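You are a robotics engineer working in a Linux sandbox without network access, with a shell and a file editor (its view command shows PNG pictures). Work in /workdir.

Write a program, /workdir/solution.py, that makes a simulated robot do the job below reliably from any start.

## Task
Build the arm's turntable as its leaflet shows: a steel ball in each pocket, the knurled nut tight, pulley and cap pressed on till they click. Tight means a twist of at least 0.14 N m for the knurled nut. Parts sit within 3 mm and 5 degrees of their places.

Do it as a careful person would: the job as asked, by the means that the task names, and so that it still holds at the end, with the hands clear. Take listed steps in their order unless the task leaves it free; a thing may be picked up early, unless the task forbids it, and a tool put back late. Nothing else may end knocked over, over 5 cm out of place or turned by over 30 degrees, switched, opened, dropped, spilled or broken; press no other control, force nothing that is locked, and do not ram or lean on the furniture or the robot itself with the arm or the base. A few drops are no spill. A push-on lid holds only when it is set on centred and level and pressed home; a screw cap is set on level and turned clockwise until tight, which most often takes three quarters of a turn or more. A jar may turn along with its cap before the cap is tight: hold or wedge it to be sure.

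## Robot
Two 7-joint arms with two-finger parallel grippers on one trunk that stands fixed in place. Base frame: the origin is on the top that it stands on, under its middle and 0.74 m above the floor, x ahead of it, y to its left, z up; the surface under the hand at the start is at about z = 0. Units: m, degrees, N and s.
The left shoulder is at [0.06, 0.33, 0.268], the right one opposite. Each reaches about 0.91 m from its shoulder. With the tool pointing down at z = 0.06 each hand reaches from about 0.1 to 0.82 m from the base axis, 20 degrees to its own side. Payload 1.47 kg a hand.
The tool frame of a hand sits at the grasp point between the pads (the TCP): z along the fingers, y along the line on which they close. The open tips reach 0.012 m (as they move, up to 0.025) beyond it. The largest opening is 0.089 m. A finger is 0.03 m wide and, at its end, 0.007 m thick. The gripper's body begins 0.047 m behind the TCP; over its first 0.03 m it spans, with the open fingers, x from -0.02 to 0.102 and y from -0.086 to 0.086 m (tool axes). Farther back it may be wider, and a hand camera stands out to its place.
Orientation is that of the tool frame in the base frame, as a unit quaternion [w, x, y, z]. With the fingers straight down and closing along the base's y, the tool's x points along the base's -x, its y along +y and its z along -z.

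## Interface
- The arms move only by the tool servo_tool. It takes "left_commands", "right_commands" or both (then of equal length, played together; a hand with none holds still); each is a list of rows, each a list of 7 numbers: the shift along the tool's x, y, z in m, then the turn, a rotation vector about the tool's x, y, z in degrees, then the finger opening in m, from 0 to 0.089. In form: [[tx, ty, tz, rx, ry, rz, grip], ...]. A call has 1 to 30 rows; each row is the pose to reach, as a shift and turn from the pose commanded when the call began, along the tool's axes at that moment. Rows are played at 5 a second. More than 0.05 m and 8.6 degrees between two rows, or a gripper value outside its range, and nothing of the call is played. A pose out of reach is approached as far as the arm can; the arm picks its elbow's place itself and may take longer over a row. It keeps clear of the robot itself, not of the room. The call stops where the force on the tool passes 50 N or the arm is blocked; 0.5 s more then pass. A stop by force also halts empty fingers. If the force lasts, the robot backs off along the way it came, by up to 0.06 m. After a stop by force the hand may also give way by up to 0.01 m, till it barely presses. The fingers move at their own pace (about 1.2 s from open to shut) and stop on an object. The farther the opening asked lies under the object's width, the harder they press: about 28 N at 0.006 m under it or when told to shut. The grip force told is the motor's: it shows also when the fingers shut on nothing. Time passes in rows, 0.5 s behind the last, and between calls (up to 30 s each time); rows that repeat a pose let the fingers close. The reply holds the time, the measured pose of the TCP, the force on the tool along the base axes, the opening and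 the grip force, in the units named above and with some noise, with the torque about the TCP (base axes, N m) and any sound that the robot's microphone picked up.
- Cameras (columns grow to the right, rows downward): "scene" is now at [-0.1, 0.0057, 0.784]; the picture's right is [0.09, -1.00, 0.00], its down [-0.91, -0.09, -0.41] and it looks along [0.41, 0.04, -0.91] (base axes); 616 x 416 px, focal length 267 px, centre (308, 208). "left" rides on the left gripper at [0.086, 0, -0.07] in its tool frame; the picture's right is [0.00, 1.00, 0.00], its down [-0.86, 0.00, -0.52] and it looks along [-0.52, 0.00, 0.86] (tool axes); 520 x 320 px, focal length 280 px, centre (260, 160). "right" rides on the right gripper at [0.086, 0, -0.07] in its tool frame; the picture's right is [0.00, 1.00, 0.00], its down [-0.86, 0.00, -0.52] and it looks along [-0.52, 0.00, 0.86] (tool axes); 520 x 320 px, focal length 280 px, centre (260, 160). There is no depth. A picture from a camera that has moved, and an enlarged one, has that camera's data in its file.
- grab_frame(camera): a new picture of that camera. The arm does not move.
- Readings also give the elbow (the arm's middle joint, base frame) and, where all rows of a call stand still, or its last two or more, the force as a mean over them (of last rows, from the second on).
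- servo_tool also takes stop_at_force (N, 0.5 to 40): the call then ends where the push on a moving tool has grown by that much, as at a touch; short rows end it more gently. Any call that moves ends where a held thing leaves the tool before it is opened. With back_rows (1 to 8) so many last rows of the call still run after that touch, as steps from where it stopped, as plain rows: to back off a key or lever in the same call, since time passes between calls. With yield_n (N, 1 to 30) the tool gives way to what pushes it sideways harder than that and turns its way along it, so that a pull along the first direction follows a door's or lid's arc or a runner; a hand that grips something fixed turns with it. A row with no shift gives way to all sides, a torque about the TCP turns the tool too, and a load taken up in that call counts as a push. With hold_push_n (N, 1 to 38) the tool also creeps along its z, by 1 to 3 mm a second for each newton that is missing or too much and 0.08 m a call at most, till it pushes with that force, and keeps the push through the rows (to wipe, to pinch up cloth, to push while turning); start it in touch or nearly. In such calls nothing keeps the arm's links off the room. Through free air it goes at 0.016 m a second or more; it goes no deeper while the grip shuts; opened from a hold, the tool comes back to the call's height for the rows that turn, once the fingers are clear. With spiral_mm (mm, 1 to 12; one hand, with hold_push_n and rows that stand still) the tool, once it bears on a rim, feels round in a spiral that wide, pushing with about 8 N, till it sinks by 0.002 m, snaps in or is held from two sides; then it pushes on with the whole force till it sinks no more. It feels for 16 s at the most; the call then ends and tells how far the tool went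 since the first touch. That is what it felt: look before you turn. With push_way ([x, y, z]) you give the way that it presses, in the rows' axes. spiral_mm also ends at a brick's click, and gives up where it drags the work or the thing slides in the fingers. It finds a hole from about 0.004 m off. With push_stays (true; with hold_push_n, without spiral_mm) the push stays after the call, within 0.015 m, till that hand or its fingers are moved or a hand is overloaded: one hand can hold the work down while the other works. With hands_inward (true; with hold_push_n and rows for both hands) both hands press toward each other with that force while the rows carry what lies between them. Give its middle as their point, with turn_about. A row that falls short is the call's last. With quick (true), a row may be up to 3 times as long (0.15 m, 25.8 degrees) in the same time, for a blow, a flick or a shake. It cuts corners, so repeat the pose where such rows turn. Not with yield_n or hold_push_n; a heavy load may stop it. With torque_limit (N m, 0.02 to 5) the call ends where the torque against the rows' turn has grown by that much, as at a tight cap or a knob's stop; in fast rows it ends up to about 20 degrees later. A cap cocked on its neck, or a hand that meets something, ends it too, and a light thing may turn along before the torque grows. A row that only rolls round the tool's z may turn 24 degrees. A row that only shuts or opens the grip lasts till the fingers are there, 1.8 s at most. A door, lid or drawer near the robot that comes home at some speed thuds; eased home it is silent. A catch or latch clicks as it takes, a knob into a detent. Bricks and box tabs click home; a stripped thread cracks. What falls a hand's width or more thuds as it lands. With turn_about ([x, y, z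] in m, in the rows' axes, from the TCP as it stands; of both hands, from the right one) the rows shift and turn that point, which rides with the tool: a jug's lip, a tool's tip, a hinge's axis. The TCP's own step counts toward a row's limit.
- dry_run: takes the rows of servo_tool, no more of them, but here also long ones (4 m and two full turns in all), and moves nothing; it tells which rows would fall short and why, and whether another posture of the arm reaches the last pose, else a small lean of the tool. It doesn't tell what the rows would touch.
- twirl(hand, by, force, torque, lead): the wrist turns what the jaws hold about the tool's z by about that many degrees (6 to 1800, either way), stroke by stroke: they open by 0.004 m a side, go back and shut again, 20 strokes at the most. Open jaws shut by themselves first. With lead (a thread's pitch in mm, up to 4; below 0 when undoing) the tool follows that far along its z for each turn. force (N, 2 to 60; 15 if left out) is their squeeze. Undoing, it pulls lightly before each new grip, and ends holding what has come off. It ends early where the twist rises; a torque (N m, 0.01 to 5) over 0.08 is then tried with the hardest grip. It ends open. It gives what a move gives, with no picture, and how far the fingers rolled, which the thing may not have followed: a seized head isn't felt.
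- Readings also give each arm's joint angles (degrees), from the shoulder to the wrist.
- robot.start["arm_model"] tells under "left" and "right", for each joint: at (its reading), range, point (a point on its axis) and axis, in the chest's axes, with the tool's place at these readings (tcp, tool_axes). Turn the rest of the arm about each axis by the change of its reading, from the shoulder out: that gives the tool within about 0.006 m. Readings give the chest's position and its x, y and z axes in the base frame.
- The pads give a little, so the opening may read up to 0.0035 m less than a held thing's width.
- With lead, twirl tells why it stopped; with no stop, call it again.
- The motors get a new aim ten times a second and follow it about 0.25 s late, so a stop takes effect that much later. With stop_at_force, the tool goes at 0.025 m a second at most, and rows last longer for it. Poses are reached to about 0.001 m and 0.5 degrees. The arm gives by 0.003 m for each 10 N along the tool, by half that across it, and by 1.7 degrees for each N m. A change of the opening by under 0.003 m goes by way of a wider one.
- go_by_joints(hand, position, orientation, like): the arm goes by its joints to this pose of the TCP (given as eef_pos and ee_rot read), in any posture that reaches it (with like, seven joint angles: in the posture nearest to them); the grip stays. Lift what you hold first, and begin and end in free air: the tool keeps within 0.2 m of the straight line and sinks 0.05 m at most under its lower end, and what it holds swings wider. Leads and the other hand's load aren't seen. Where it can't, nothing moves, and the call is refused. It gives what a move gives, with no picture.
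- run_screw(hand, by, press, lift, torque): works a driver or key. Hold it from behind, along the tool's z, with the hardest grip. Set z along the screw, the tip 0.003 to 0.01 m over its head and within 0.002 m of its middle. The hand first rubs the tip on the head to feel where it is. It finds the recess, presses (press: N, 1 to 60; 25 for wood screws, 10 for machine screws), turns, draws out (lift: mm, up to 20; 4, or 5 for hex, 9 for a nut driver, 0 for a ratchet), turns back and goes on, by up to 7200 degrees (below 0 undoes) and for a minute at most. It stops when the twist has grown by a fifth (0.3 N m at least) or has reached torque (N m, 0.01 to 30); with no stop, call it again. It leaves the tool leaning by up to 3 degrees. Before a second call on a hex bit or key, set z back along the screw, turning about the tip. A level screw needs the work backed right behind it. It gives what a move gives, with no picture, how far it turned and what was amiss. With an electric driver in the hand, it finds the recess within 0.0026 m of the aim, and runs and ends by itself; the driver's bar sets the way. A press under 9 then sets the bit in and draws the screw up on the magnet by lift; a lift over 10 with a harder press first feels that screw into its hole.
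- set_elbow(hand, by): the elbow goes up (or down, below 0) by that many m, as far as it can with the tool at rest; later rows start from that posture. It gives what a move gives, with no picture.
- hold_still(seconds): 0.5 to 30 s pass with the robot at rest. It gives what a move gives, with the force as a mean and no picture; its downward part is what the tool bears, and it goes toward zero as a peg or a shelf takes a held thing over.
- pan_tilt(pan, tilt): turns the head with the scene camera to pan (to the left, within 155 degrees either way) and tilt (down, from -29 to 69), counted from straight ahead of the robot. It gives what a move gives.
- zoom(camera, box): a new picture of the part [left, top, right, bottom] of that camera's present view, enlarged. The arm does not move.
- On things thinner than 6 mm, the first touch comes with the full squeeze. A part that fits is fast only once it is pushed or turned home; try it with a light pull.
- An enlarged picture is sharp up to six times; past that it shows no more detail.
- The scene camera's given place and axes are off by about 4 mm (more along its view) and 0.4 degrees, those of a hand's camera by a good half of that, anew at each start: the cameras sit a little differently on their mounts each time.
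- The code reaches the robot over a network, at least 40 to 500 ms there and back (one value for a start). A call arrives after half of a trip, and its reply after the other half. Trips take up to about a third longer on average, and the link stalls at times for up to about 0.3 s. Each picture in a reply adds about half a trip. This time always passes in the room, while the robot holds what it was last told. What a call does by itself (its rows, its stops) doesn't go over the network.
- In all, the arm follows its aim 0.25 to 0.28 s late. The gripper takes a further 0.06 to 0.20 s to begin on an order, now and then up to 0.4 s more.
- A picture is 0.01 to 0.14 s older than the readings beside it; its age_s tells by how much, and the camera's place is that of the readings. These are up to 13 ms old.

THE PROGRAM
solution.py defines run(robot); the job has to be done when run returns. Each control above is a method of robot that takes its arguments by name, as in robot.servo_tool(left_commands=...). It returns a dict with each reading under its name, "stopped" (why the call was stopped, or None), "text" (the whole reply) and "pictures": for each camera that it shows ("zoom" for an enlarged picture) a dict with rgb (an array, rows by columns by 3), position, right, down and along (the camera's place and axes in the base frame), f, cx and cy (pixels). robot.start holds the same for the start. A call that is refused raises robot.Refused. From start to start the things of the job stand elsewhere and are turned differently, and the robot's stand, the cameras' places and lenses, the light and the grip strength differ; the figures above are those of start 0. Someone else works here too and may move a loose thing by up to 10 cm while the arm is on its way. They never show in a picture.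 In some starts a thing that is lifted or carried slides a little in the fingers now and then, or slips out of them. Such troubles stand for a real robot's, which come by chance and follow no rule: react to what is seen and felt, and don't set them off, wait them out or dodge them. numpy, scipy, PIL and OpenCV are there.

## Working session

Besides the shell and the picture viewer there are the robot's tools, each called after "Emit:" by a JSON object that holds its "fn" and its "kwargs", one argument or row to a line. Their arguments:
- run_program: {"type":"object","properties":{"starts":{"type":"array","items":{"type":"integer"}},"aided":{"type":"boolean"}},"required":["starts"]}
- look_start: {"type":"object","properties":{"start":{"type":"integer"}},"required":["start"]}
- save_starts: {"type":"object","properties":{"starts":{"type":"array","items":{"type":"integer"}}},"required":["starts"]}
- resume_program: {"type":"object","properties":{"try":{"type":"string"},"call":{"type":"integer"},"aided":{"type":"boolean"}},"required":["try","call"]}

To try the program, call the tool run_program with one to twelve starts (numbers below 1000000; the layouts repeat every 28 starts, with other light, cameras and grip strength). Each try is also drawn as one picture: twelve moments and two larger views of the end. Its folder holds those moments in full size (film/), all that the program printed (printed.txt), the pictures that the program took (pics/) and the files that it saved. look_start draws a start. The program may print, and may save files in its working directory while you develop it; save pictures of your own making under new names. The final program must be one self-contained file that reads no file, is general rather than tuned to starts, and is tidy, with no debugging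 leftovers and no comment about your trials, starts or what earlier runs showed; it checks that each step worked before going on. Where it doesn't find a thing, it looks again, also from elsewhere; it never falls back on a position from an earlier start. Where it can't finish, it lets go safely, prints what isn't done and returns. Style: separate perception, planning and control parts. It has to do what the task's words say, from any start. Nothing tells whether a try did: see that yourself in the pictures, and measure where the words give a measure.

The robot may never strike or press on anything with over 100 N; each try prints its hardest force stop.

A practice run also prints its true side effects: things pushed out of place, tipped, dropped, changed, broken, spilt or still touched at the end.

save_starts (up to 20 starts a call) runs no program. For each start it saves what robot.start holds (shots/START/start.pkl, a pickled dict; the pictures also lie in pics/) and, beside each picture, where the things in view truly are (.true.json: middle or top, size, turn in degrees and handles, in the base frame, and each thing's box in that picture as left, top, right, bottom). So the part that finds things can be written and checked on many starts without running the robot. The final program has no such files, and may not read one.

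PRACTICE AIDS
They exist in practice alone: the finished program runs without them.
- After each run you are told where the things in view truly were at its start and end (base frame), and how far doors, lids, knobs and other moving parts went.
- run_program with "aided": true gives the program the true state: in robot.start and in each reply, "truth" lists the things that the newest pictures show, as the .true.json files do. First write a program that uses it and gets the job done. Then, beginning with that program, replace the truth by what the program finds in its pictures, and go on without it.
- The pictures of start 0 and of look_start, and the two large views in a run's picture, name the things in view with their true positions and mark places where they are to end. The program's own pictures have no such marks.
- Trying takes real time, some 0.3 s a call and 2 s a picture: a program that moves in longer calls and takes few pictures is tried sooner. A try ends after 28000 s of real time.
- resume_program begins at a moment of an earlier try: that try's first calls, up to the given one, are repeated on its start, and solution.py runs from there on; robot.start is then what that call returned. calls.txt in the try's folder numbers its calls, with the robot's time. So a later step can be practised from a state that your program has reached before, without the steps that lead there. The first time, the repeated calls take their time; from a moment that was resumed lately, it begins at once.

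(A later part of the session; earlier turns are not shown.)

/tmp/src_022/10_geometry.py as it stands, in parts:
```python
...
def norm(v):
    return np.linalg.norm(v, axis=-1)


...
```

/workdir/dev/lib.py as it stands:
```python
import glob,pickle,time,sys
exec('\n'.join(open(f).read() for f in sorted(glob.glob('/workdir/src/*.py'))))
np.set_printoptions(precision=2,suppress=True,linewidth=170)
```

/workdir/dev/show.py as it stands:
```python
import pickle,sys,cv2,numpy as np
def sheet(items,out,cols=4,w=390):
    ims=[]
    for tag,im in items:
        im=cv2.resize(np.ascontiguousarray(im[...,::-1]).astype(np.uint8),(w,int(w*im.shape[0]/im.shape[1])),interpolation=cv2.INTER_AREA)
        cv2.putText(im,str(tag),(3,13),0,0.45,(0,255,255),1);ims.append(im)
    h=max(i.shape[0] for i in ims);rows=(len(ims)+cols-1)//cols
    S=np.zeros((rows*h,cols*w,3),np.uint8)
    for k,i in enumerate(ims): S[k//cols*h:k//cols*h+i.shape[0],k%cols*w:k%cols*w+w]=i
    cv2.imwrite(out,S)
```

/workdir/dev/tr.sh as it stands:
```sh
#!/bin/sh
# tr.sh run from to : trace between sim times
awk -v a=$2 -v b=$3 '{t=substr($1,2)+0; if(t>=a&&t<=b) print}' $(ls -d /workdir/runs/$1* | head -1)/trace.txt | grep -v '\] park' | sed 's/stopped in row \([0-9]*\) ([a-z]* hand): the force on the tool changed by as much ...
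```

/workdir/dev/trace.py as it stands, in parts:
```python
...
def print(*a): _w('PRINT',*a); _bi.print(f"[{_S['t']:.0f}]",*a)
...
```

```bash
cd /workdir && dev/tr.sh 024_start1 555 568 230 | grep -vE 'go_by'; echo; dev/tr.sh 024_start1 635 700 230 | grep -vE 'go_by|detect|plan_grasp..left'; echo; dev/tr.sh 024_start7 498 512 230 | grep -vE 'go_by'; echo; dev/tr.sh 024_start11 600 616 230 | grep -vE 'go_by';  echo; dev/tr.sh 024_start9 66 77 230 | grep -vE 'go_by'
```

```text
[555s c281]   servo r 6  [335.6,39.6,146.5] [-30,0] F [0.2,0.2,0] o 65.9 0.1 
[555s c282]   pic 78 {'camera': 'right','box': [159,82,360,205]}
[555s c282]   fit pulley at [335.2,39.7,43] shift [-0.5,0.8] support 0.73 err[-0.8,-0.3,0] z0.043 tilt0
[555s c282]   plan_grasp ('left',[415,-305.8,0],(120,-12,[-7.9,0,24.3],1.31,0))
[555s c282]   plan_grasp ('right',[415,-305.8,0],(300,0,[0,0,24.3],0.17,0))
[555s c282] grasp right bearing
[555s c282]   plan_grasp ('right',[415,-305.8,0],(300,0,[0,0,24.3],0.17,0))
[563s c284]   servo r 1  [415.3,-305.5,139.1] [-60,-0] F [-1.1,0,0.3] o 42.1 0.1 
[563s c285]   pic 79 {'camera': 'right','box': [126,36,394,201]}
[563s c285]   detect [('bearing',416,-303,1)]
[563s c285]   fit bearing at [416.2,-303,0] shift [0.2,-0.2] support 0.74 err[-0.8,0,0] z0 tilt0
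[563s c285]   plan_grasp ('right',[416.2,-303,0],(315,0,[0,0,24.3],0.1,0))
[567s c287]   servo r 4  [416.1,-305,67.7] [-45,-0] F [0.6,-0.5,0.3] o 42.1 0.1 
[567s c288]   pic 80 {'camera': 'right','box': [184,116,341,212]}
[567s c288]   fit bearing at [414.3,-301.3,0] shift [-1.9,1.6] support 0.01 err[-86.7,-10.3,0] z0 tilt0
[567s c288] PRINT bearing: its outline does not show where it should
[567s c288] clear_hands

[635s c330]   servo r 4  [337.5,37.9,155.2] [-15,0] F [0.4,0.4,0.5] o 26.3 0.1 
[635s c331]   pic 93 {'camera': 'right','box': [204,115,317,184]}
[635s c331]   fit spacer at [334.9,39.4,67] shift [0.4,-0.1] support 0.76 err[-0.1,-0.6,0] z0.067 tilt0
[635s c331]   plan_grasp ('left',[316.4,-219.7,4],(165,21,[10.7,0,24.3],2.55,0.49))
[635s c331]   plan_grasp ('right',[316.4,-219.7,4],(345,-21,[-10.7,0,24.3],2.59,0.49))
[635s c331] grasp right washer
[635s c331]   plan_grasp ('right',[316.4,-219.7,4],(345,-21,[-10.7,0,24.3],2.59,0.49))
[640s c333]   servo r 1  [353.3,-229.9,135.3] [-15,-21] F [0.4,0.5,-0.1] o 32 0.2 
[640s c334]   pic 94 {'camera': 'right','box': [135,56,387,211]}
[640s c334]   fit washer at [316.2,-219.1,4] shift [-1,0.6] support 0.64 err[-0.8,-0.1,0] z0.004 tilt0
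[640s c334]   plan_grasp ('right',[316.2,-219.1,4],(180,30,[10.8,0,24.7],4.22,0.65))
[647s c336]   servo r 3  [340.4,-219.1,68.1] [-180,30] F [0.4,0.2,-0.3] o 32 0.1 
[647s c337]   pic 95 {'camera': 'right','box': [187,100,333,190]}
[647s c337]   fit washer at [315.8,-219.5,4] shift [-0.4,-0.5] support 1.09 err[-1.2,-0.5,0] z0.004 tilt0
[647s c337]   triangulate [316.2,-219.3,4.2] err[-0.8,-0.3,0.2] z0.004 tilt0
[651s c339]   servo r 11 {'stop_at_force': 3} [320.1,-218.9,32.7] [-180,30] F [-0.9,-0.4,0.8] o 32 0 TOUCH row 11
[653s c340]   servo r 1  [322.6,-218.7,36] [-180,30] F [0.4,0.2,8.1] o 22.1 9.9 
[653s c341]   pic 96 {'camera': 'right','box': [191,151,329,236]}
[653s c341]   fit washer at [315.1,-219.1,3.9] shift [1.2,0] support 0.96 err[-1.9,-0.1,-0.1] z0.004 tilt0
[653s c341]   inspect_grip ([7.5,0,29.9],'was',[8.6,0,29.3])
[654s c342]   servo r 9 {'stop_at_force': 12} [320.4,-218.7,37.6] [-180,30] F [0.1,0,-0.9] o 17.3 0 stopped in row 3 (right hand): the held thing left the tool; the commanded pose is now the measured one
[654s c342] PRINT washer: it did not come up with the hand
[654s c342] clear_hands
[656s c343]   servo r 1  [320.4,-218.5,37.3] [-180,30] F [1,0.3,0.7] o 24.5 0 
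[657s c344]   servo r 3  [344.1,-217.3,81.2] [-180,30] F [0.4,0.5,0.4] o 23.8 0.1 
[657s c344] look_round 
[659s c345]   servo r 3  [343.2,-218.5,135.1] [-180,30] F [0.2,-1.1,0.5] o 23.8 0.1 
[662s c347]   pic 97 {'camera': 'right','box': [35,0,484,276]}
[662s c347]   plan_grasp ('left',[314.6,-219.2,4],(270,30,[10.8,0,24.7],3.03,0.23))
[662s c347]   plan_grasp ('right',[314.6,-219.2,4],(90,21,[10.7,0,24.3],2.31,0.23))
[662s c347] grasp right washer
[662s c347]   plan_grasp ('right',[314.6,-219.2,4],(90,21,[10.7,0,24.3],2.31,0.23))
[667s c349]   servo r 1  [314.2,-257.3,134.8] [90,21] F [0,0,-0.6] o 32.3 0.1 
[667s c350]   pic 98 {'camera': 'right','box': [128,23,394,186]}
[667s c350]   fit washer at [314.6,-218,4] shift [0,-0.4] support 0.66 err[-0.4,-0,0] z0.004 tilt0
[667s c350]   plan_grasp ('right',[314.6,-218,4],(285,30,[10.8,0,24.7],4.89,0.81))
[673s c352]   servo r 3  [308.9,-195.5,67.9] [-75,30] F [0.8,-0.5,0.1] o 32 0 
[673s c353]   pic 99 {'camera': 'right','box': [187,100,334,191]}
[673s c353]   fit washer at [314.9,-218.6,4] shift [0.3,-0.6] support 1.16 err[-0.1,-0.6,0] z0.004 tilt0
[673s c353]   triangulate [314.7,-218.2,4.3] err[-0.3,-0.2,0.3] z0.004 tilt0
[677s c355]   servo r 11 {'stop_at_force': 3} [314.7,-215,33] [-75,30] F [1.2,0.1,0] o 32.3 0 TOUCH row 11
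[679s c356]   servo r 1  [314.7,-214.8,33.4] [-75,30] F [-0.3,-1,3.8] o 25.4 23.9 
[679s c357]   pic 100 {'camera': 'right','box': [188,153,332,241]}
[679s c357]   fit washer at [315.3,-218.5,4.1] shift [0.5,0.2] support 0.86 err[-0.7,-0.5,0.1] z0.004 tilt0
[679s c357]   inspect_grip ([9.5,0.2,25.4],'was',[9.9,-0,25.1])
[682s c358]   servo r 8 {'stop_at_force': 12} [313.9,-214.7,64.6] [-75,30] F [0.6,0.2,0.1] o 25.4 24.4 
[682s c358] bring_over_spindle right
[688s c360]   servo r 24  [330.7,42.1,133.8] [-45,30] F [0,-0.3,-0.3] o 25.4 23.7 
[688s c361]   pic 101 {'camera': 'right','box': [29,0,494,286]}
[688s c361]   fit platter at [333.8,39.9,35] shift [-0.6,0.5] support 1.14 err[-1.2,0.9,0] z0.035 tilt0
[690s c362]   servo r 2  [331.7,41.6,134.9] [-45,30] F [-0.4,-0.4,0.4] o 25.4 24.3 
[690s c363]   pic 102 {'camera': 'right','box': [189,153,332,242]}
[690s c363]   fit washer at [333.9,39.4,105.7] shift [0,0] support 0.89 err[-0.1,-0.6,-0.3] z0.106 tilt0
[690s c363]   inspect_grip ([9.5,0.2,25.4],'was',[9.5,0.2,25.4])
[690s c363] seat_part right 
[693s c364]   servo r 8 {'stop_at_force': 8} [332.5,41.4,109.5] [-45,30] F [2,-1.8,5.6] o 25.4 24 
[695s c365]   servo r 1  [332.5,41.3,109.3] [-45,30] F [0.3,0,0.2] o 33.3 0 
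[696s c366]   servo r 4  [331.9,41.8,159.1] [-45,30] F [0.8,0.6,-0.2] o 33.3 0 
[696s c367]   pic 103 {'camera': 'right','box': [182,59,339,155]}
[696s c367]   fit washer at [334.6,38.8,80] shift [0.5,-0.9] support 0.84 err[-0.4,-0.2,0] z0.08 tilt0
[696s c367]   plan_grasp ('left',[394.2,-383,0],(120,-21,[-5.9,0,19.2],3.85,0))
[696s c367]   plan_grasp ('right',[394.2,-383,0],(270,0,[0,0,18.7],0.37,0))
[696s c367] grasp right knurled nut
[696s c367]   plan_grasp ('right',[394.2,-383,0],(270,0,[0,0,18.7],0.37,0))

[500s c270]   pic 79 {'camera': 'left','box': [106,9,414,199]}
[500s c270]   fit ball cage at [304.8,-23.4,16] shift [0.1,-0.5] support 1.76 err[-0.2,0.6,0] z0.016 tilt0
[500s c270]   count_balls (15.6,'oooooooooo')
[500s c270]   plan_grasp ('left',[604,220,0],(15,0,[0,0,21.7],0.67,0.08))
[500s c270]   plan_grasp ('right',[604,220,0],(180,-21,[-7.3,0,22],1.92,0.11))
[500s c270] grasp left platter
[500s c270]   plan_grasp ('left',[604,220,0],(15,0,[0,0,21.7],0.67,0.08))
[508s c272]   servo l 1  [604,219.8,145.8] [15,0] F [-0.1,0.2,0.5] o 54 0 
[508s c273]   pic 80 {'camera': 'left','box': [26,0,493,288]}
[508s c273]   detect [('platter',604,220,1)]
[508s c273]   fit platter at [603.3,219.9,0] shift [-0.7,-0.1] support 1.88 err[-1.7,0.9,0] z0 tilt0
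[508s c273]   plan_grasp ('left',[603.3,219.9,0],(15,0,[0,0,21.7],0.08,0.07))
[510s c274]   servo l 4  [603,219.7,73.6] [15,-0] F [-0.4,0.8,0.3] o 54 0 
[510s c275]   pic 81 {'camera': 'left','box': [42,26,475,293]}
[510s c275]   fit platter at [596.6,226.8,0] shift [-6.7,6.9] support 0.02 err[79.6,-30.2,0] z0 tilt0
[510s c275] PRINT platter: its outline does not show where it should
[510s c275] clear_hands
[512s c276]   servo l 1  [603,219.5,73.9] [15,0] F [0,0.5,-0.6] o 60.8 0 

[600s c296]   servo r 5 {'stop_at_force': 3} [310.5,-434.4,53] [135,-0] F [0.4,0,0.3] o 18.9 16.7 
[601s c297]   servo r 1  [310.9,-434.1,53.1] [135,0] F [-0.1,-0.2,1] o 26.1 0 
[603s c298]   servo r 6  [312.3,-434.7,137.6] [135,0] F [-0.3,-1.4,0.3] o 26.1 0.1 
[603s c298] check_balls
[604s c300]   pic 99 {'camera': 'right','box': [107,11,413,200]}
[604s c300]   fit ball cage at [363.8,-438.2,16] shift [0.3,-0.3] support 1.55 err[0.8,-1.2,0] z0.016 tilt0
[604s c300]   count_balls (-4.3,'oooooooooo')
[604s c300]   plan_grasp ('left',[467.5,-166.5,0],(60,0,[0,0,21.7],0.36,0))
[604s c300]   plan_grasp ('right',[467.5,-166.5,0],(135,0,[0,0,21.7],0.74,0))
[604s c300] grasp right platter
[604s c300]   plan_grasp ('right',[467.5,-166.5,0],(135,0,[0,0,21.7],0.74,0))
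[612s c302]   servo r 1  [467.5,-166.3,146.1] [135,-0] F [0.1,0.4,0.2] o 54.5 0 
[612s c303]   pic 100 {'camera': 'right','box': [28,0,493,286]}
[612s c303]   detect [('platter',470,-167,1)]
[612s c303]   fit platter at [469.9,-166.5,0] shift [0.4,-0] support 1.88 err[0.9,-1.5,0] z0 tilt0
[612s c303]   plan_grasp ('right',[469.9,-166.5,0],(135,0,[0,0,21.7],0.31,0))
[615s c304]   servo r 4  [467.8,-165.8,73.4] [135,-0] F [0.5,-0.1,-0.3] o 54.5 0.2 
[615s c305]   pic 101 {'camera': 'right','box': [40,23,476,291]}
[615s c305]   fit platter at [473.9,-169.5,0] shift [4,-2.9] support 0.02 err[23.9,79.5,0] z0 tilt0
[615s c305] PRINT platter: its outline does not show where it should
[615s c305] clear_hands
[616s c306]   servo r 1  [467.8,-166,73.4] [135,-0] F [-0.2,-0.5,-0.5] o 61.1 0.1 

[73s c37]   servo r 1  [249,168.6,143] [-105,0] F [0,0.5,0.2] o 54 0.1 
[73s c38]   pic 20 {'camera': 'right','box': [19,0,501,296]}
[73s c38]   detect [('cage',251,172,0.99)]
[73s c38]   fit ball cage at [251.1,171.1,0] shift [0.1,-0.5] support 1.81 err[1.1,0.1,0] z0 tilt0
[73s c38]   plan_grasp ('right',[251.1,171.1,0],(255,0,[0,0,24.7],0.07,0))
[76s c39]   servo r 3  [249.7,169.6,72.7] [-105,0] F [0.6,0.7,-0.5] o 54 0 
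[76s c40]   pic 21 {'camera': 'right','box': [36,20,485,296]}
[76s c40]   fit ball cage at [257.5,170.2,0] shift [6.4,-0.9] support 0.12 err[61.5,51.2,0] z0 tilt0
[76s c40] PRINT ball cage: its outline does not show where it should
[76s c40] clear_hands
```

```bash
cd /workdir && dev/tr.sh 024_start4 720 732 | grep pic; python3 dev/log.py 3 024_start4: $(dev/tr.sh 024_start4 720 732 | grep ' pic ' | awk '{print $4}') $(dev/tr.sh 024_start4 693 694 | grep ' pic ' | awk '{print $4}') 024_start5: 84 93 024_start10: 116
```

```text
[722s c377]   pic 101 {'camera': 'right','box': [121,19,398,189]}
[731s c383]   pic 102 {'camera': 'right','box': [35,0,482,275]}
```

View /workdir/m.png

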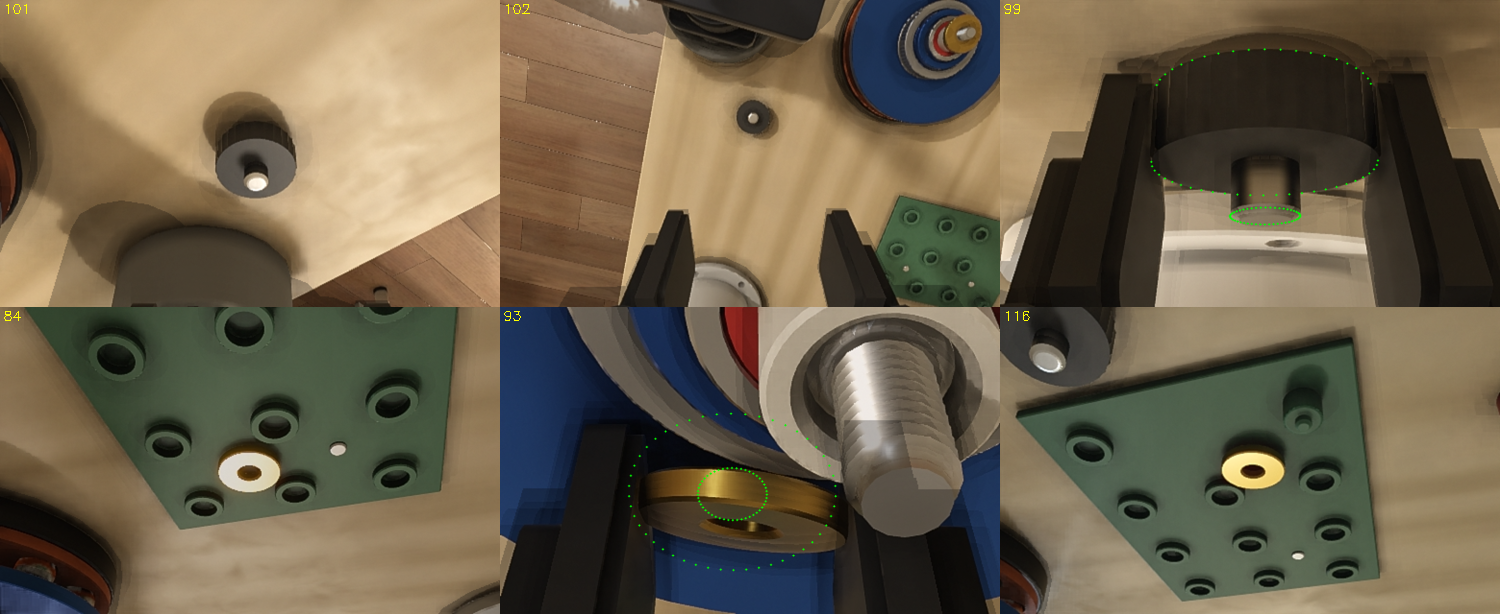

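```bash
cd /workdir && cat > dev/ins.sh <<'E'
#!/bin/sh
# ins.sh part runs... : the insertions of a part
p="$1"; shift
for r in "$@"; do echo "== $r"; awk -v p="$p" '/ grasp /{on=($0~p)} /seat_part/{if(on){f=1; print l1; print l2; print l3}} /fit (platter|ball cage|base) at/{l1=$0} / fit /{l2=$0} /inspect_grip/{l3=$0} f&&!/ pic |seat_part/{print} f&&(/ fit /||/PRINT/){f=0}' $r/trace.txt | grep -v "servo . [1-6]  " | sed 's/stops so far.*50 N//; s/stopped in row \([0-9]*\) ([a-z]* hand): the force on the tool changed by as much as w.*/TOUCH row \1/; s/stopped in row.*it sank and.*/SANK/; s/the [a-z]* tool went since the first touch//; s/, /,/g; s/\.0\b//g; s/^\[[0-9]*s c[0-9]*\] *//' | cut -c1-170; done
E
chmod +x dev/ins.sh; dev/ins.sh washer runs/024_start[2479]
```

```text
== runs/024_start2
fit platter at [323.6,-20.7,35] shift [-0.6,0.7] support 1.84 err[0.6,0.3,0] z0.035 tilt0
fit washer at [324.9,-21,107] shift [0.1,-0] support 1.03 err[0.9,-1,-1] z0.108 tilt0
inspect_grip ([-9.2,0,24.2],'was',[-9.1,0,24.2])
servo l 8 {'stop_at_force': 8} [320.7,-12.6,105.5] [-75,-0] F [0.1,0.1,0.2] o 25.2 21.6 TOUCH row 8
fit washer at [323.8,-21.4,80] shift [-0.1,-0.4] support 0.76 err[0.8,-0.4,0] z0.08 tilt0
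== runs/024_start4
fit platter at [180.7,9.9,35] shift [0.7,-0.1] support 1.85 err[-0.3,-0.1,0] z0.035 tilt0
fit washer at [179.9,10.2,104.5] shift [-0.2,-0.2] support 0.8 err[-1.1,0.2,-0.5] z0.105 tilt4
inspect_grip ([-1.7,0.1,24.3],'was',[-1.8,0.3,24.3])
servo l 7 {'stop_at_force': 8} [182,9.9,114.5] [150,-0] F [0.2,0.2,-0.9] o 25.4 26.8 TOUCH row 6
servo l 5 {'hold_push_n': 8,'spiral_mm': 2} [181.8,9.8,103.1] [150,-0] F [-0.5,0,2.1] o 25.2 25.9 : [-0.001,0.0011,-0.0104] SANK
fit washer at [179.7,10.8,80] shift [-0.7,0.9] support 0.72 err[-0.3,-0.2,0] z0.08 tilt0
== runs/024_start7
fit platter at [304.3,-23.8,35] shift [-0.5,-0.6] support 1.86 err[-0.7,0.2,0] z0.035 tilt0
fit washer at [304.5,-24.2,105.9] shift [0,0] support 0.99 err[-0.5,0.8,-0.1] z0.106 tilt1
inspect_grip ([-9.4,0.2,26.7],'was',[-9.4,0.2,26.7])
servo l 8 {'stop_at_force': 8} [304.4,-24.1,109.5] [120,-21] F [-0.2,1.7,4.5] o 25.3 13.8 
fit washer at [304.3,-23.6,80] shift [-0.3,0] support 0.67 err[-0.7,1.4,0] z0.08 tilt0
== runs/024_start9
fit platter at [326.4,-31.3,35] shift [0.1,-0.4] support 1.67 err[0.4,0.7,0] z0.035 tilt0
fit washer at [326.7,-30.2,105.4] shift [0.1,0] support 1 err[-0.3,0.8,0.4] z0.105 tilt0
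inspect_grip ([-10.5,-0.2,24.2],'was',[-10.4,-0.2,24.2])
servo r 7 {'stop_at_force': 8} [320.1,-32.9,109.2] [15,-12] F [0.9,-0.5,1.5] o 25.2 21.9 TOUCH row 7
fit washer at [326.7,-30.8,80] shift [0.4,0.2] support 0.58 err[0.7,0.2,0] z0.08 tilt0
```

```bash
cd /workdir && dev/ins.sh spacer runs/024_start* | grep -v inspect;  dev/ins.sh nut runs/024_start* | grep -v inspect
```

```text
== runs/024_start1
fit platter at [334.4,39.4,35] shift [-0.1,-0.1] support 1.63 err[-0.6,0.4,0] z0.035 tilt0
fit spacer at [333.3,40,106.2] shift [-0,-0] support 0.98 err[0.3,-0,0.2] z0.106 tilt0
servo r 11 {'stop_at_force': 8} [336.7,39.1,98] [-15,0] F [-1.5,-1.7,4.6] o 18.8 24.4 
fit spacer at [334.9,39.4,67] shift [0.4,-0.1] support 0.76 err[-0.1,-0.6,0] z0.067 tilt0
== runs/024_start10
fit platter at [314.1,-406.2,35] shift [0.1,0.2] support 1.78 err[-0.9,1.8,0] z0.035 tilt0
fit spacer at [313.6,-406.8,106.6] shift [-0,-0] support 0.91 err[-0.4,1.2,0.6] z0.106 tilt0
servo r 11 {'stop_at_force': 8} [315.1,-406.5,104.7] [-105,0] F [-0.1,0,0.2] o 18.9 22.8 TOUCH row 11
servo r 5 {'hold_push_n': 8,'spiral_mm': 2} [314.8,-407.4,95.7] [-105,0] F [0,-0.7,-0.2] o 18.9 22.8 : [-0.001,-0.001,-0.0089] SANK
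servo r 1 {'stop_at_force': 8} [314.9,-407.1,95.7] [-105,0] F [-0.7,-0.9,4.4] o 18.9 22.7 
fit spacer at [314.1,-407.1,67] shift [0.1,-0.8] support 0.73 err[-0.9,0.9,0] z0.067 tilt0
== runs/024_start11
fit platter at [363.1,-437.4,35] shift [-0.2,-0.5] support 1.82 err[1.1,-0.4,0] z0.035 tilt0
fit spacer at [363.6,-437,105.7] shift [-0.1,0.1] support 0.86 err[0.6,-1,-0.3] z0.106 tilt0
servo r 11 {'stop_at_force': 8} [363.6,-436,96.2] [-120,-0] F [-1.1,-0.3,6.7] o 19 17.4 
fit spacer at [363.3,-437.4,67] shift [0.1,-0.2] support 0.75 err[0.3,-0.4,0] z0.067 tilt0
== runs/024_start2
fit platter at [324.7,-21.4,35] shift [0.8,-0.2] support 1.75 err[1.7,-0.4,0] z0.035 tilt0
fit spacer at [324.8,-21,104.8] shift [-0.2,0.1] support 0.67 err[1.8,0,-0.2] z0.105 tilt0
servo l 11 {'stop_at_force': 8} [325.2,-20,98.5] [-180,21] F [-0.2,0.8,3.7] o 18.8 21.2 
fit spacer at [324.8,-20.6,67] shift [0.5,0.7] support 0.83 err[1.8,-0.6,0] z0.067 tilt0
== runs/024_start4
fit platter at [180,9.9,35] shift [0.2,0] support 1.8 err[-1,-0.1,0] z0.035 tilt0
fit spacer at [179.8,9.2,106.3] shift [-0.1,0] support 0.99 err[-0.2,0.2,-0.7] z0.107 tilt0
servo l 11 {'stop_at_force': 8} [179.9,9.4,96.4] [45,-0] F [-0.8,0.5,0.3] o 18.6 27.9 TOUCH row 11
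fit spacer at [180.4,10.9,67] shift [0.5,0.9] support 0.62 err[-0.6,0.9,0] z0.067 tilt0
== runs/024_start5
fit platter at [223.1,-16.1,35] shift [0.4,-0.7] support 1.77 err[0.1,0.9,0] z0.035 tilt0
fit spacer at [222.8,-15.4,106.1] shift [0,0] support 1 err[-1.2,0.6,0.1] z0.106 tilt0
servo r 11 {'stop_at_force': 8} [223.5,-15.8,97.4] [-165,-0] F [-3,-0.6,5.3] o 18.6 17 
fit spacer at [222.7,-15.2,67] shift [-0.1,0.5] support 0.75 err[-1.3,0.8,0] z0.067 tilt0
== runs/024_start7
fit platter at [305.1,-23.7,35] shift [0.5,-0.7] support 1.78 err[0.1,0.3,0] z0.035 tilt0
fit spacer at [304.7,-23,106.2] shift [0.5,-0] support 0.62 err[-1.3,1,-0.8] z0.107 tilt0
servo r 11 {'stop_at_force': 8} [310.9,-25.6,99.6] [165,30] F [-2.2,0.5,5.2] o 18.9 16.9 
fit spacer at [304.8,-23.1,67] shift [-0,0.2] support 0.79 err[-0.2,0.9,0] z0.067 tilt0
== runs/024_start9
fit platter at [326.3,-30.8,35] shift [0.2,0.2] support 1.75 err[0.3,1.2,0] z0.035 tilt0
fit spacer at [326.1,-31.1,104.7] shift [-0,0] support 0.9 err[0.1,0.9,-0.3] z0.105 tilt0
servo r 11 {'stop_at_force': 8} [326.6,-31.5,97.3] [-45,0] F [0.8,-4.9,5.4] o 18.8 27.4 
fit spacer at [326.6,-30.8,67] shift [0.4,0.1] support 0.78 err[0.6,1.2,0] z0.067 tilt0
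== runs/024_start1
fit platter at [334.2,39.3,35] shift [0.1,-0.4] support 1.74 err[-0.8,0.3,0] z0.035 tilt0
fit knurled nut at [333.4,39,105.9] shift [-0,0.1] support 1.14 err[0.4,0,-1.1] z0.107 tilt0
servo r 5 {'stop_at_force': 4} [335.9,39.8,122.4] [15,0] F [1.7,-0.9,0.3] o 33.1 24.2 TOUCH row 5
twirl r 0 {'by': 720,'lead': 1.25,'torque': 0.2} [335.9,39.3,120.1] [-165,-0] F [-0.6,0.5,0.4] o 50.1 0 fingers rolled: 720 strokes: 5
twirl r 0 {'by': 720,'lead': 1.25,'torque': 0.2} [335.7,39,117.8] [-165,-1] F [-0.4,0.5,0.3] o 49.1 0 fingers rolled: 720 strokes: 6
twirl r 0 {'by': 720,'lead': 1.25,'torque': 0.2} [336.2,39.1,115.6] [-166,-1] F [-0.1,0,0.1] o 49.1 0 fingers rolled: 720 strokes: 6
twirl r 0 {'by': 720,'lead': 1.25,'torque': 0.2} [335.5,38.3,114.5] [-69,-1] F [-0.3,-1.4,-0.5] o 49.1 0 fingers rolled: 138 strokes: 4 stopped: the twist at the wrist ro
fit knurled nut at [335.3,39.1,84.5] shift [1.1,-0.4] support 1.17 err[-0.7,0.1,-0.5] z0.085 tilt0
== runs/024_start10
== runs/024_start11
== runs/024_start2
fit platter at [324.2,-21.9,35] shift [0.3,-1] support 1.82 err[1.2,-0.9,0] z0.035 tilt0
fit knurled nut at [324,-20.9,106] shift [0,0] support 1.19 err[1,-0.9,-1] z0.107 tilt0
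servo l 5 {'stop_at_force': 4} [323,-20.7,121.3] [105,-0] F [0.6,0.3,0.4] o 32.8 16.4 TOUCH row 5
twirl l 0 {'by': 720,'lead': 1.25,'torque': 0.2} [323.3,-20.8,119.1] [104,0] F [-0.1,0.2,0.2] o 49 0 fingers rolled: 720 strokes: 6
twirl l 0 {'by': 720,'lead': 1.25,'torque': 0.2} [323.1,-20.3,116.1] [105,1] F [0.4,-0.5,-0.3] o 49 0.1 fingers rolled: 720 strokes: 6
twirl l 0 {'by': 720,'lead': 1.25,'torque': 0.2} [323.5,-20.6,114.2] [133,1] F [0,-1.5,-0.4] o 49 0 fingers rolled: 569 strokes: 6 stopped: the twist at the wrist rose to
fit knurled nut at [324.2,-21.3,84.5] shift [0.1,0.1] support 1.13 err[1.2,-1.3,-0.5] z0.085 tilt0
== runs/024_start4
== runs/024_start5
fit platter at [222.3,-15.2,35] shift [-0.4,0.4] support 1.8 err[-0.7,0.8,0] z0.035 tilt0
fit knurled nut at [222.9,-14.9,105.7] shift [-0.1,-0] support 1.09 err[-1.1,1.1,0.7] z0.105 tilt0
servo r 5 {'stop_at_force': 4} [224,-16.6,121.3] [0,0] F [-0.7,0.3,0.8] o 33.4 16.1  TOUCH row 5
twirl r 0 {'by': 720,'lead': 1.25,'torque': 0.2} [223.5,-16.1,119] [180,0] F [1.2,0.5,-0.1] o 50.6 0  fingers rolled: 720 strokes: 5
twirl r 0 {'by': 720,'lead': 1.25,'torque': 0.2} [224.2,-15.9,116] [-180,-0] F [-0.6,0.7,0.1] o 50.3 0  fingers rolled: 720 strokes: 6
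twirl r 0 {'by': 720,'lead': 1.25,'torque': 0.2} [223.5,-15.8,113.6] [-146,1] F [0.5,-0.1,-0.4] o 49.9 0.1  fingers rolled: 554 strokes: 6 stopped: the twist at the wrist
fit knurled nut at [222.9,-15.8,84.5] shift [0.4,-0.4] support 1.19 err[-1.1,0.2,-0.5] z0.085 tilt0
== runs/024_start7
fit platter at [304.5,-24,35] shift [-0.1,-0.4] support 1.86 err[-0.5,0,0] z0.035 tilt0
fit knurled nut at [305.4,-24.3,106.7] shift [0,0] support 1.17 
servo r 5 {'stop_at_force': 4} [305,-24.4,121.1] [75,0] F [0.1,-0.3,0.2] o 33.1 15.4 TOUCH row 5
twirl r 0 {'by': 720,'lead': 1.25,'torque': 0.2} [305,-24.1,120.1] [75,0] F [0.3,-0.9,-0.4] o 50.6 0.1 fingers rolled: 720 strokes: 5
twirl r 0 {'by': 720,'lead': 1.25,'torque': 0.2} [305,-23.9,118.1] [75,0] F [0.6,0.1,0.2] o 49.8 0.1 fingers rolled: 720 strokes: 5
twirl r 0 {'by': 720,'lead': 1.25,'torque': 0.2} [305,-24.4,115.1] [-77,0] F [-0.5,-0.1,-1.2] o 49.2 0 fingers rolled: 567 strokes: 6 stopped: the twist at the wrist rose
fit knurled nut at [304.4,-23.4,84.5] shift [-0.1,0.4] support 1.2 
== runs/024_start9
fit platter at [326.2,-30.8,35] shift [0,0.1] support 1.79 err[0.2,1.2,0] z0.035 tilt0
fit knurled nut at [325.8,-31.1,104.6] shift [-0.1,0] support 1.13 err[0.8,0.9,-0.4] z0.105 tilt0
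servo r 5 {'stop_at_force': 4} [325.2,-31.2,121.6] [-30,0] F [0.2,-0.3,0.1] o 32.6 21.2 TOUCH row 5
twirl r 0 {'by': 720,'lead': 1.25,'torque': 0.2} [326.5,-32.1,119.2] [149,-0] F [0.8,-0.3,-0.5] o 48.9 0.1 fingers rolled: 720 strokes: 5
twirl r 0 {'by': 720,'lead': 1.25,'torque': 0.2} [326.3,-31.7,117.1] [149,-1] F [0.5,0.4,-0.2] o 48.9 0 fingers rolled: 720 strokes: 5
twirl r 0 {'by': 720,'lead': 1.25,'torque': 0.2} [326.7,-31.6,115] [175,-0] F [1.2,-0.3,0.6] o 48.9 0 fingers rolled: 561 strokes: 5 stopped: the twist at the wrist rose 
fit knurled nut at [326.7,-31,84.5] shift [0.5,-0.1] support 1.1 err[0.7,1,-0.5] z0.085 tilt0
```

```bash
cd /workdir && dev/tr.sh 024_start11 88 135 200 | grep -vE 'go_by|plan_grasp..left| pic '; echo; dev/tr.sh 024_start9 608 640 200 | grep -vE 'go_by|plan_grasp..left| pic '; grep -h "inspect_grip" runs/024*/trace.txt | python3 -c "
import sys,re,ast,numpy as np
D=[]
for l in sys.stdin:
    a=ast.literal_eval(l[l.index('('):])
    if a[0]: D.append(np.linalg.norm(np.subtract(a[0],a[2])))
print(len(D),np.round(np.sort(D)[-25:],1))"
```

```text
[88s c40]   servo r 1  [154.5,-141,137.4] [-120,21] F [-1,-0.4,0.3] o 53.6 0.1 
[88s c41]   detect [('cage',136,-176,0.98)]
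[88s c41]   fit ball cage at [135.2,-177,0] shift [-0.8,-0.9] support 1.67 err[0.2,-2,0] z0 tilt0
[88s c41]   plan_grasp ('right',[135.2,-177,0],(240,21,[8.4,0,24.8],1.9,0))
[92s c42]   servo r 4  [141.2,-164.8,68.9] [-120,21] F [0,-1,-0.3] o 53.6 0.1 
[92s c43]   fit ball cage at [135.4,-176.8,0] shift [0.2,0.2] support 1.54 err[0.4,-1.8,0] z0 tilt0
[95s c45]   servo r 10 {'stop_at_force': 3} [135.2,-174.9,34.1] [-120,21] F [-0.5,0.2,0.5] o 53.6 0 
[97s c46]   servo r 1  [135.2,-174.8,34.2] [-120,21] F [0.3,0.1,0.3] o 44 16.5 
[97s c47]   fit ball cage at [135.3,-176.7,0.3] shift [0.1,0.4] support 1.29 err[0.3,-1.7,0.3] z0 tilt0
[97s c47]   inspect_grip ([8.2,0.4,25.8],'was',[8.3,0,25.8])
[100s c48]   servo r 9 {'stop_at_force': 12} [135.3,-174.6,70.1] [-120,21] F [0.2,0.7,0.5] o 44 16.6 
[100s c48] bring_over_spindle right
[102s c50]   servo r 18  [236.1,-240.3,70.4] [-144,21] F [-0.4,-0.6,1] o 37.3 0.1 stopped in row 9 (right hand): the held thing left the tool; the commanded pose is now the measured one
[102s c50] PRINT ball cage: the right hand did not get there (stopped in row 9 (right hand): the held thing left the tool; the commanded pose is now the measured one)
[102s c50] clear_hands
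[104s c51]   servo r 1  [235.7,-240.1,70.4] [-144,21] F [-0.6,0,-0.8] o 44.3 0.1 
[105s c52]   servo r 3  [248.2,-230,115.5] [-144,21] F [0.3,0.2,-0.7] o 44.3 0.1 
[105s c52] look_round 
[107s c53]   servo r 2  [247.8,-230,132.1] [-144,21] F [1.2,0.1,-0.1] o 44.3 0 
[109s c55]   detect [('cage',166,-195,0.98),('ball',383,-300,0.98),('spacer',339,-323,0.98)]
[109s c55]   plan_grasp ('left',[166.2,-195.2,0],(225,0,[-8,0,24.7],6.06,0))
[109s c55]   plan_grasp ('right',[166.2,-195.2,0],(240,21,[8.4,0,24.8],2.07,0))
[109s c55] grasp right ball cage
[109s c55]   plan_grasp ('right',[166.2,-195.2,0],(240,21,[8.4,0,24.8],2.07,0))
[120s c57]   servo r 1  [186.2,-160.3,137.7] [-120,21] F [-0.2,0.3,0.2] o 54.4 0.1 
[120s c58]   detect [('cage',166,-195,0.98)]
[120s c58]   fit ball cage at [164.7,-195.8,0] shift [-1,-1.1] support 1.62 err[0.7,-1.8,0] z0 tilt0
[120s c58]   plan_grasp ('right',[164.7,-195.8,0],(225,21,[8.4,0,24.8],1.92,0))
[126s c60]   servo r 4  [175.4,-185.3,71.8] [-135,21] F [-0.3,-0.6,0.4] o 54.4 0.1 
[126s c61]   fit ball cage at [164.8,-195.9,0] shift [0.1,-0] support 1.44 err[0.8,-1.9,0] z0 tilt0
[129s c63]   servo r 11 {'stop_at_force': 3} [164.8,-195,32.6] [-135,21] F [0.4,-0.2,-0.5] o 54.4 0 
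[131s c64]   servo r 1  [165.1,-194.5,33.6] [-135,21] F [0.5,0.2,3] o 42.8 16.7 
[131s c65]   fit ball cage at [164.7,-196.5,0.1] shift [0.1,0.3] support 1.06 err[-0.3,-1.5,0.1] z0 tilt0
[131s c65]   inspect_grip ([7.9,0.3,25.4],'was',[7.9,0,25.4])
[134s c66]   servo r 9 {'stop_at_force': 12} [165.5,-194.3,68.8] [-135,21] F [-0.1,0.8,0] o 42.8 16.1 
[134s c66] bring_over_spindle right

[608s c344]   servo r 4  [377.7,-329.1,69.8] [-60,0] F [-0.3,-0.4,0.2] o 44.5 0.1 
[608s c345]   fit knurled nut at [379,-328.7,0] shift [0.2,0.2] support 1.16 err[-0,0.3,0] z0 tilt0
[611s c347]   servo r 10 {'stop_at_force': 3} [378.8,-329.2,29.4] [-60,-0] F [-0.9,-0.1,0.8] o 44.5 0 
[613s c348]   servo r 1  [378.5,-329.2,30.1] [-60,-0] F [0.6,-0.2,-0.7] o 32.7 21.7 
[613s c349]   fit knurled nut at [379.4,-329.3,0.3] shift [0.7,-0.1] support 0.99 err[0.4,-0.3,-0.7] z0.001 tilt0
[613s c349]   inspect_grip ([-0.6,-0.1,18.8],'was',[0.2,-0,18.8])
[616s c350]   servo r 9 {'stop_at_force': 12} [378.6,-329.1,65] [-60,0] F [-0.4,0.9,-1] o 32.7 22 
[616s c350] bring_over_spindle right
[622s c352]   servo r 23  [324.4,-31.4,136.5] [-30,-0] F [-0.2,-0.4,-0.7] o 32.7 21.4 
[622s c353]   fit platter at [326,-30.7,35] shift [-0.3,0.4] support 1.74 err[-0,1.3,0] z0.035 tilt0
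[623s c354]   servo r 2  [324.6,-31.2,135.4] [-30,-0] F [0.4,-0.2,-0.6] o 32.7 22.1 
[623s c355]   fit knurled nut at [321.7,-28.8,105.5] shift [-4.5,0] support 0.87 err[-3.3,2.2,3.5] z0.102 tilt0
[623s c355]   inspect_grip ([3.9,-0.1,18.8],'was',[-0.6,-0.1,18.8])
[623s c355] PRINT knurled nut: it slid in the fingers
[623s c355] clear_hands
[625s c356]   servo r 2 {'stop_at_force': 12} [324.5,-31.2,142.3] [-30,-0] F [0.1,-0.1,-0.5] o 32.7 21.8 
[625s c356] set_down right
[629s c359]   servo r 13  [274,67.8,66] [0,-0] F [0.6,-0.4,-1] o 32.7 21.6 
[632s c360]   servo r 11 {'stop_at_force': 3} [273.6,69.4,33.1] [0,-0] F [0.6,-0.2,-0.2] o 32.7 21.7 TOUCH row 11
[633s c361]   servo r 1  [273.7,69.3,33] [0,-0] F [1.4,0,1.3] o 41 0 
[634s c362]   servo r 4  [273.7,68.7,83] [0,-0] F [0.6,-0.1,0.5] o 41 0.1 
[634s c362]   plan_grasp ('left',[275,69.1,0],(270,0,[0,0,18.7],0.64,0))
[634s c362]   plan_grasp ('right',[275,69.1,0],(330,0,[0,0,18.7],0.12,0))
[634s c362] grasp right knurled nut
[634s c362]   plan_grasp ('right',[275,69.1,0],(330,0,[0,0,18.7],0.12,0))
[637s c363]   servo r 3  [273.4,68.7,134.7] [0,0] F [0.1,0.1,0.4] o 41 0 
[640s c365]   servo r 1  [275.2,69.6,140] [-30,-0] F [0.8,-0.1,0.1] o 44.1 0 
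[640s c366]   detect [('nut',274,70,1)]
[640s c366]   fit knurled nut at [274,69.7,0] shift [0,-0.4] support 0.72 err[0,0.7,0] z0 tilt0
[640s c366]   plan_grasp ('right',[274,69.7,0],(330,0,[0,0,18.7],0.08,0))
146 [0.6 0.6 0.6 0.6 0.6 0.6 0.7 0.7 0.7 0.7 0.7 0.8 0.8 0.8 0.8 0.9 1.  1.
 1.  1.1 1.3 1.5 1.8 1.8 4.5]
```

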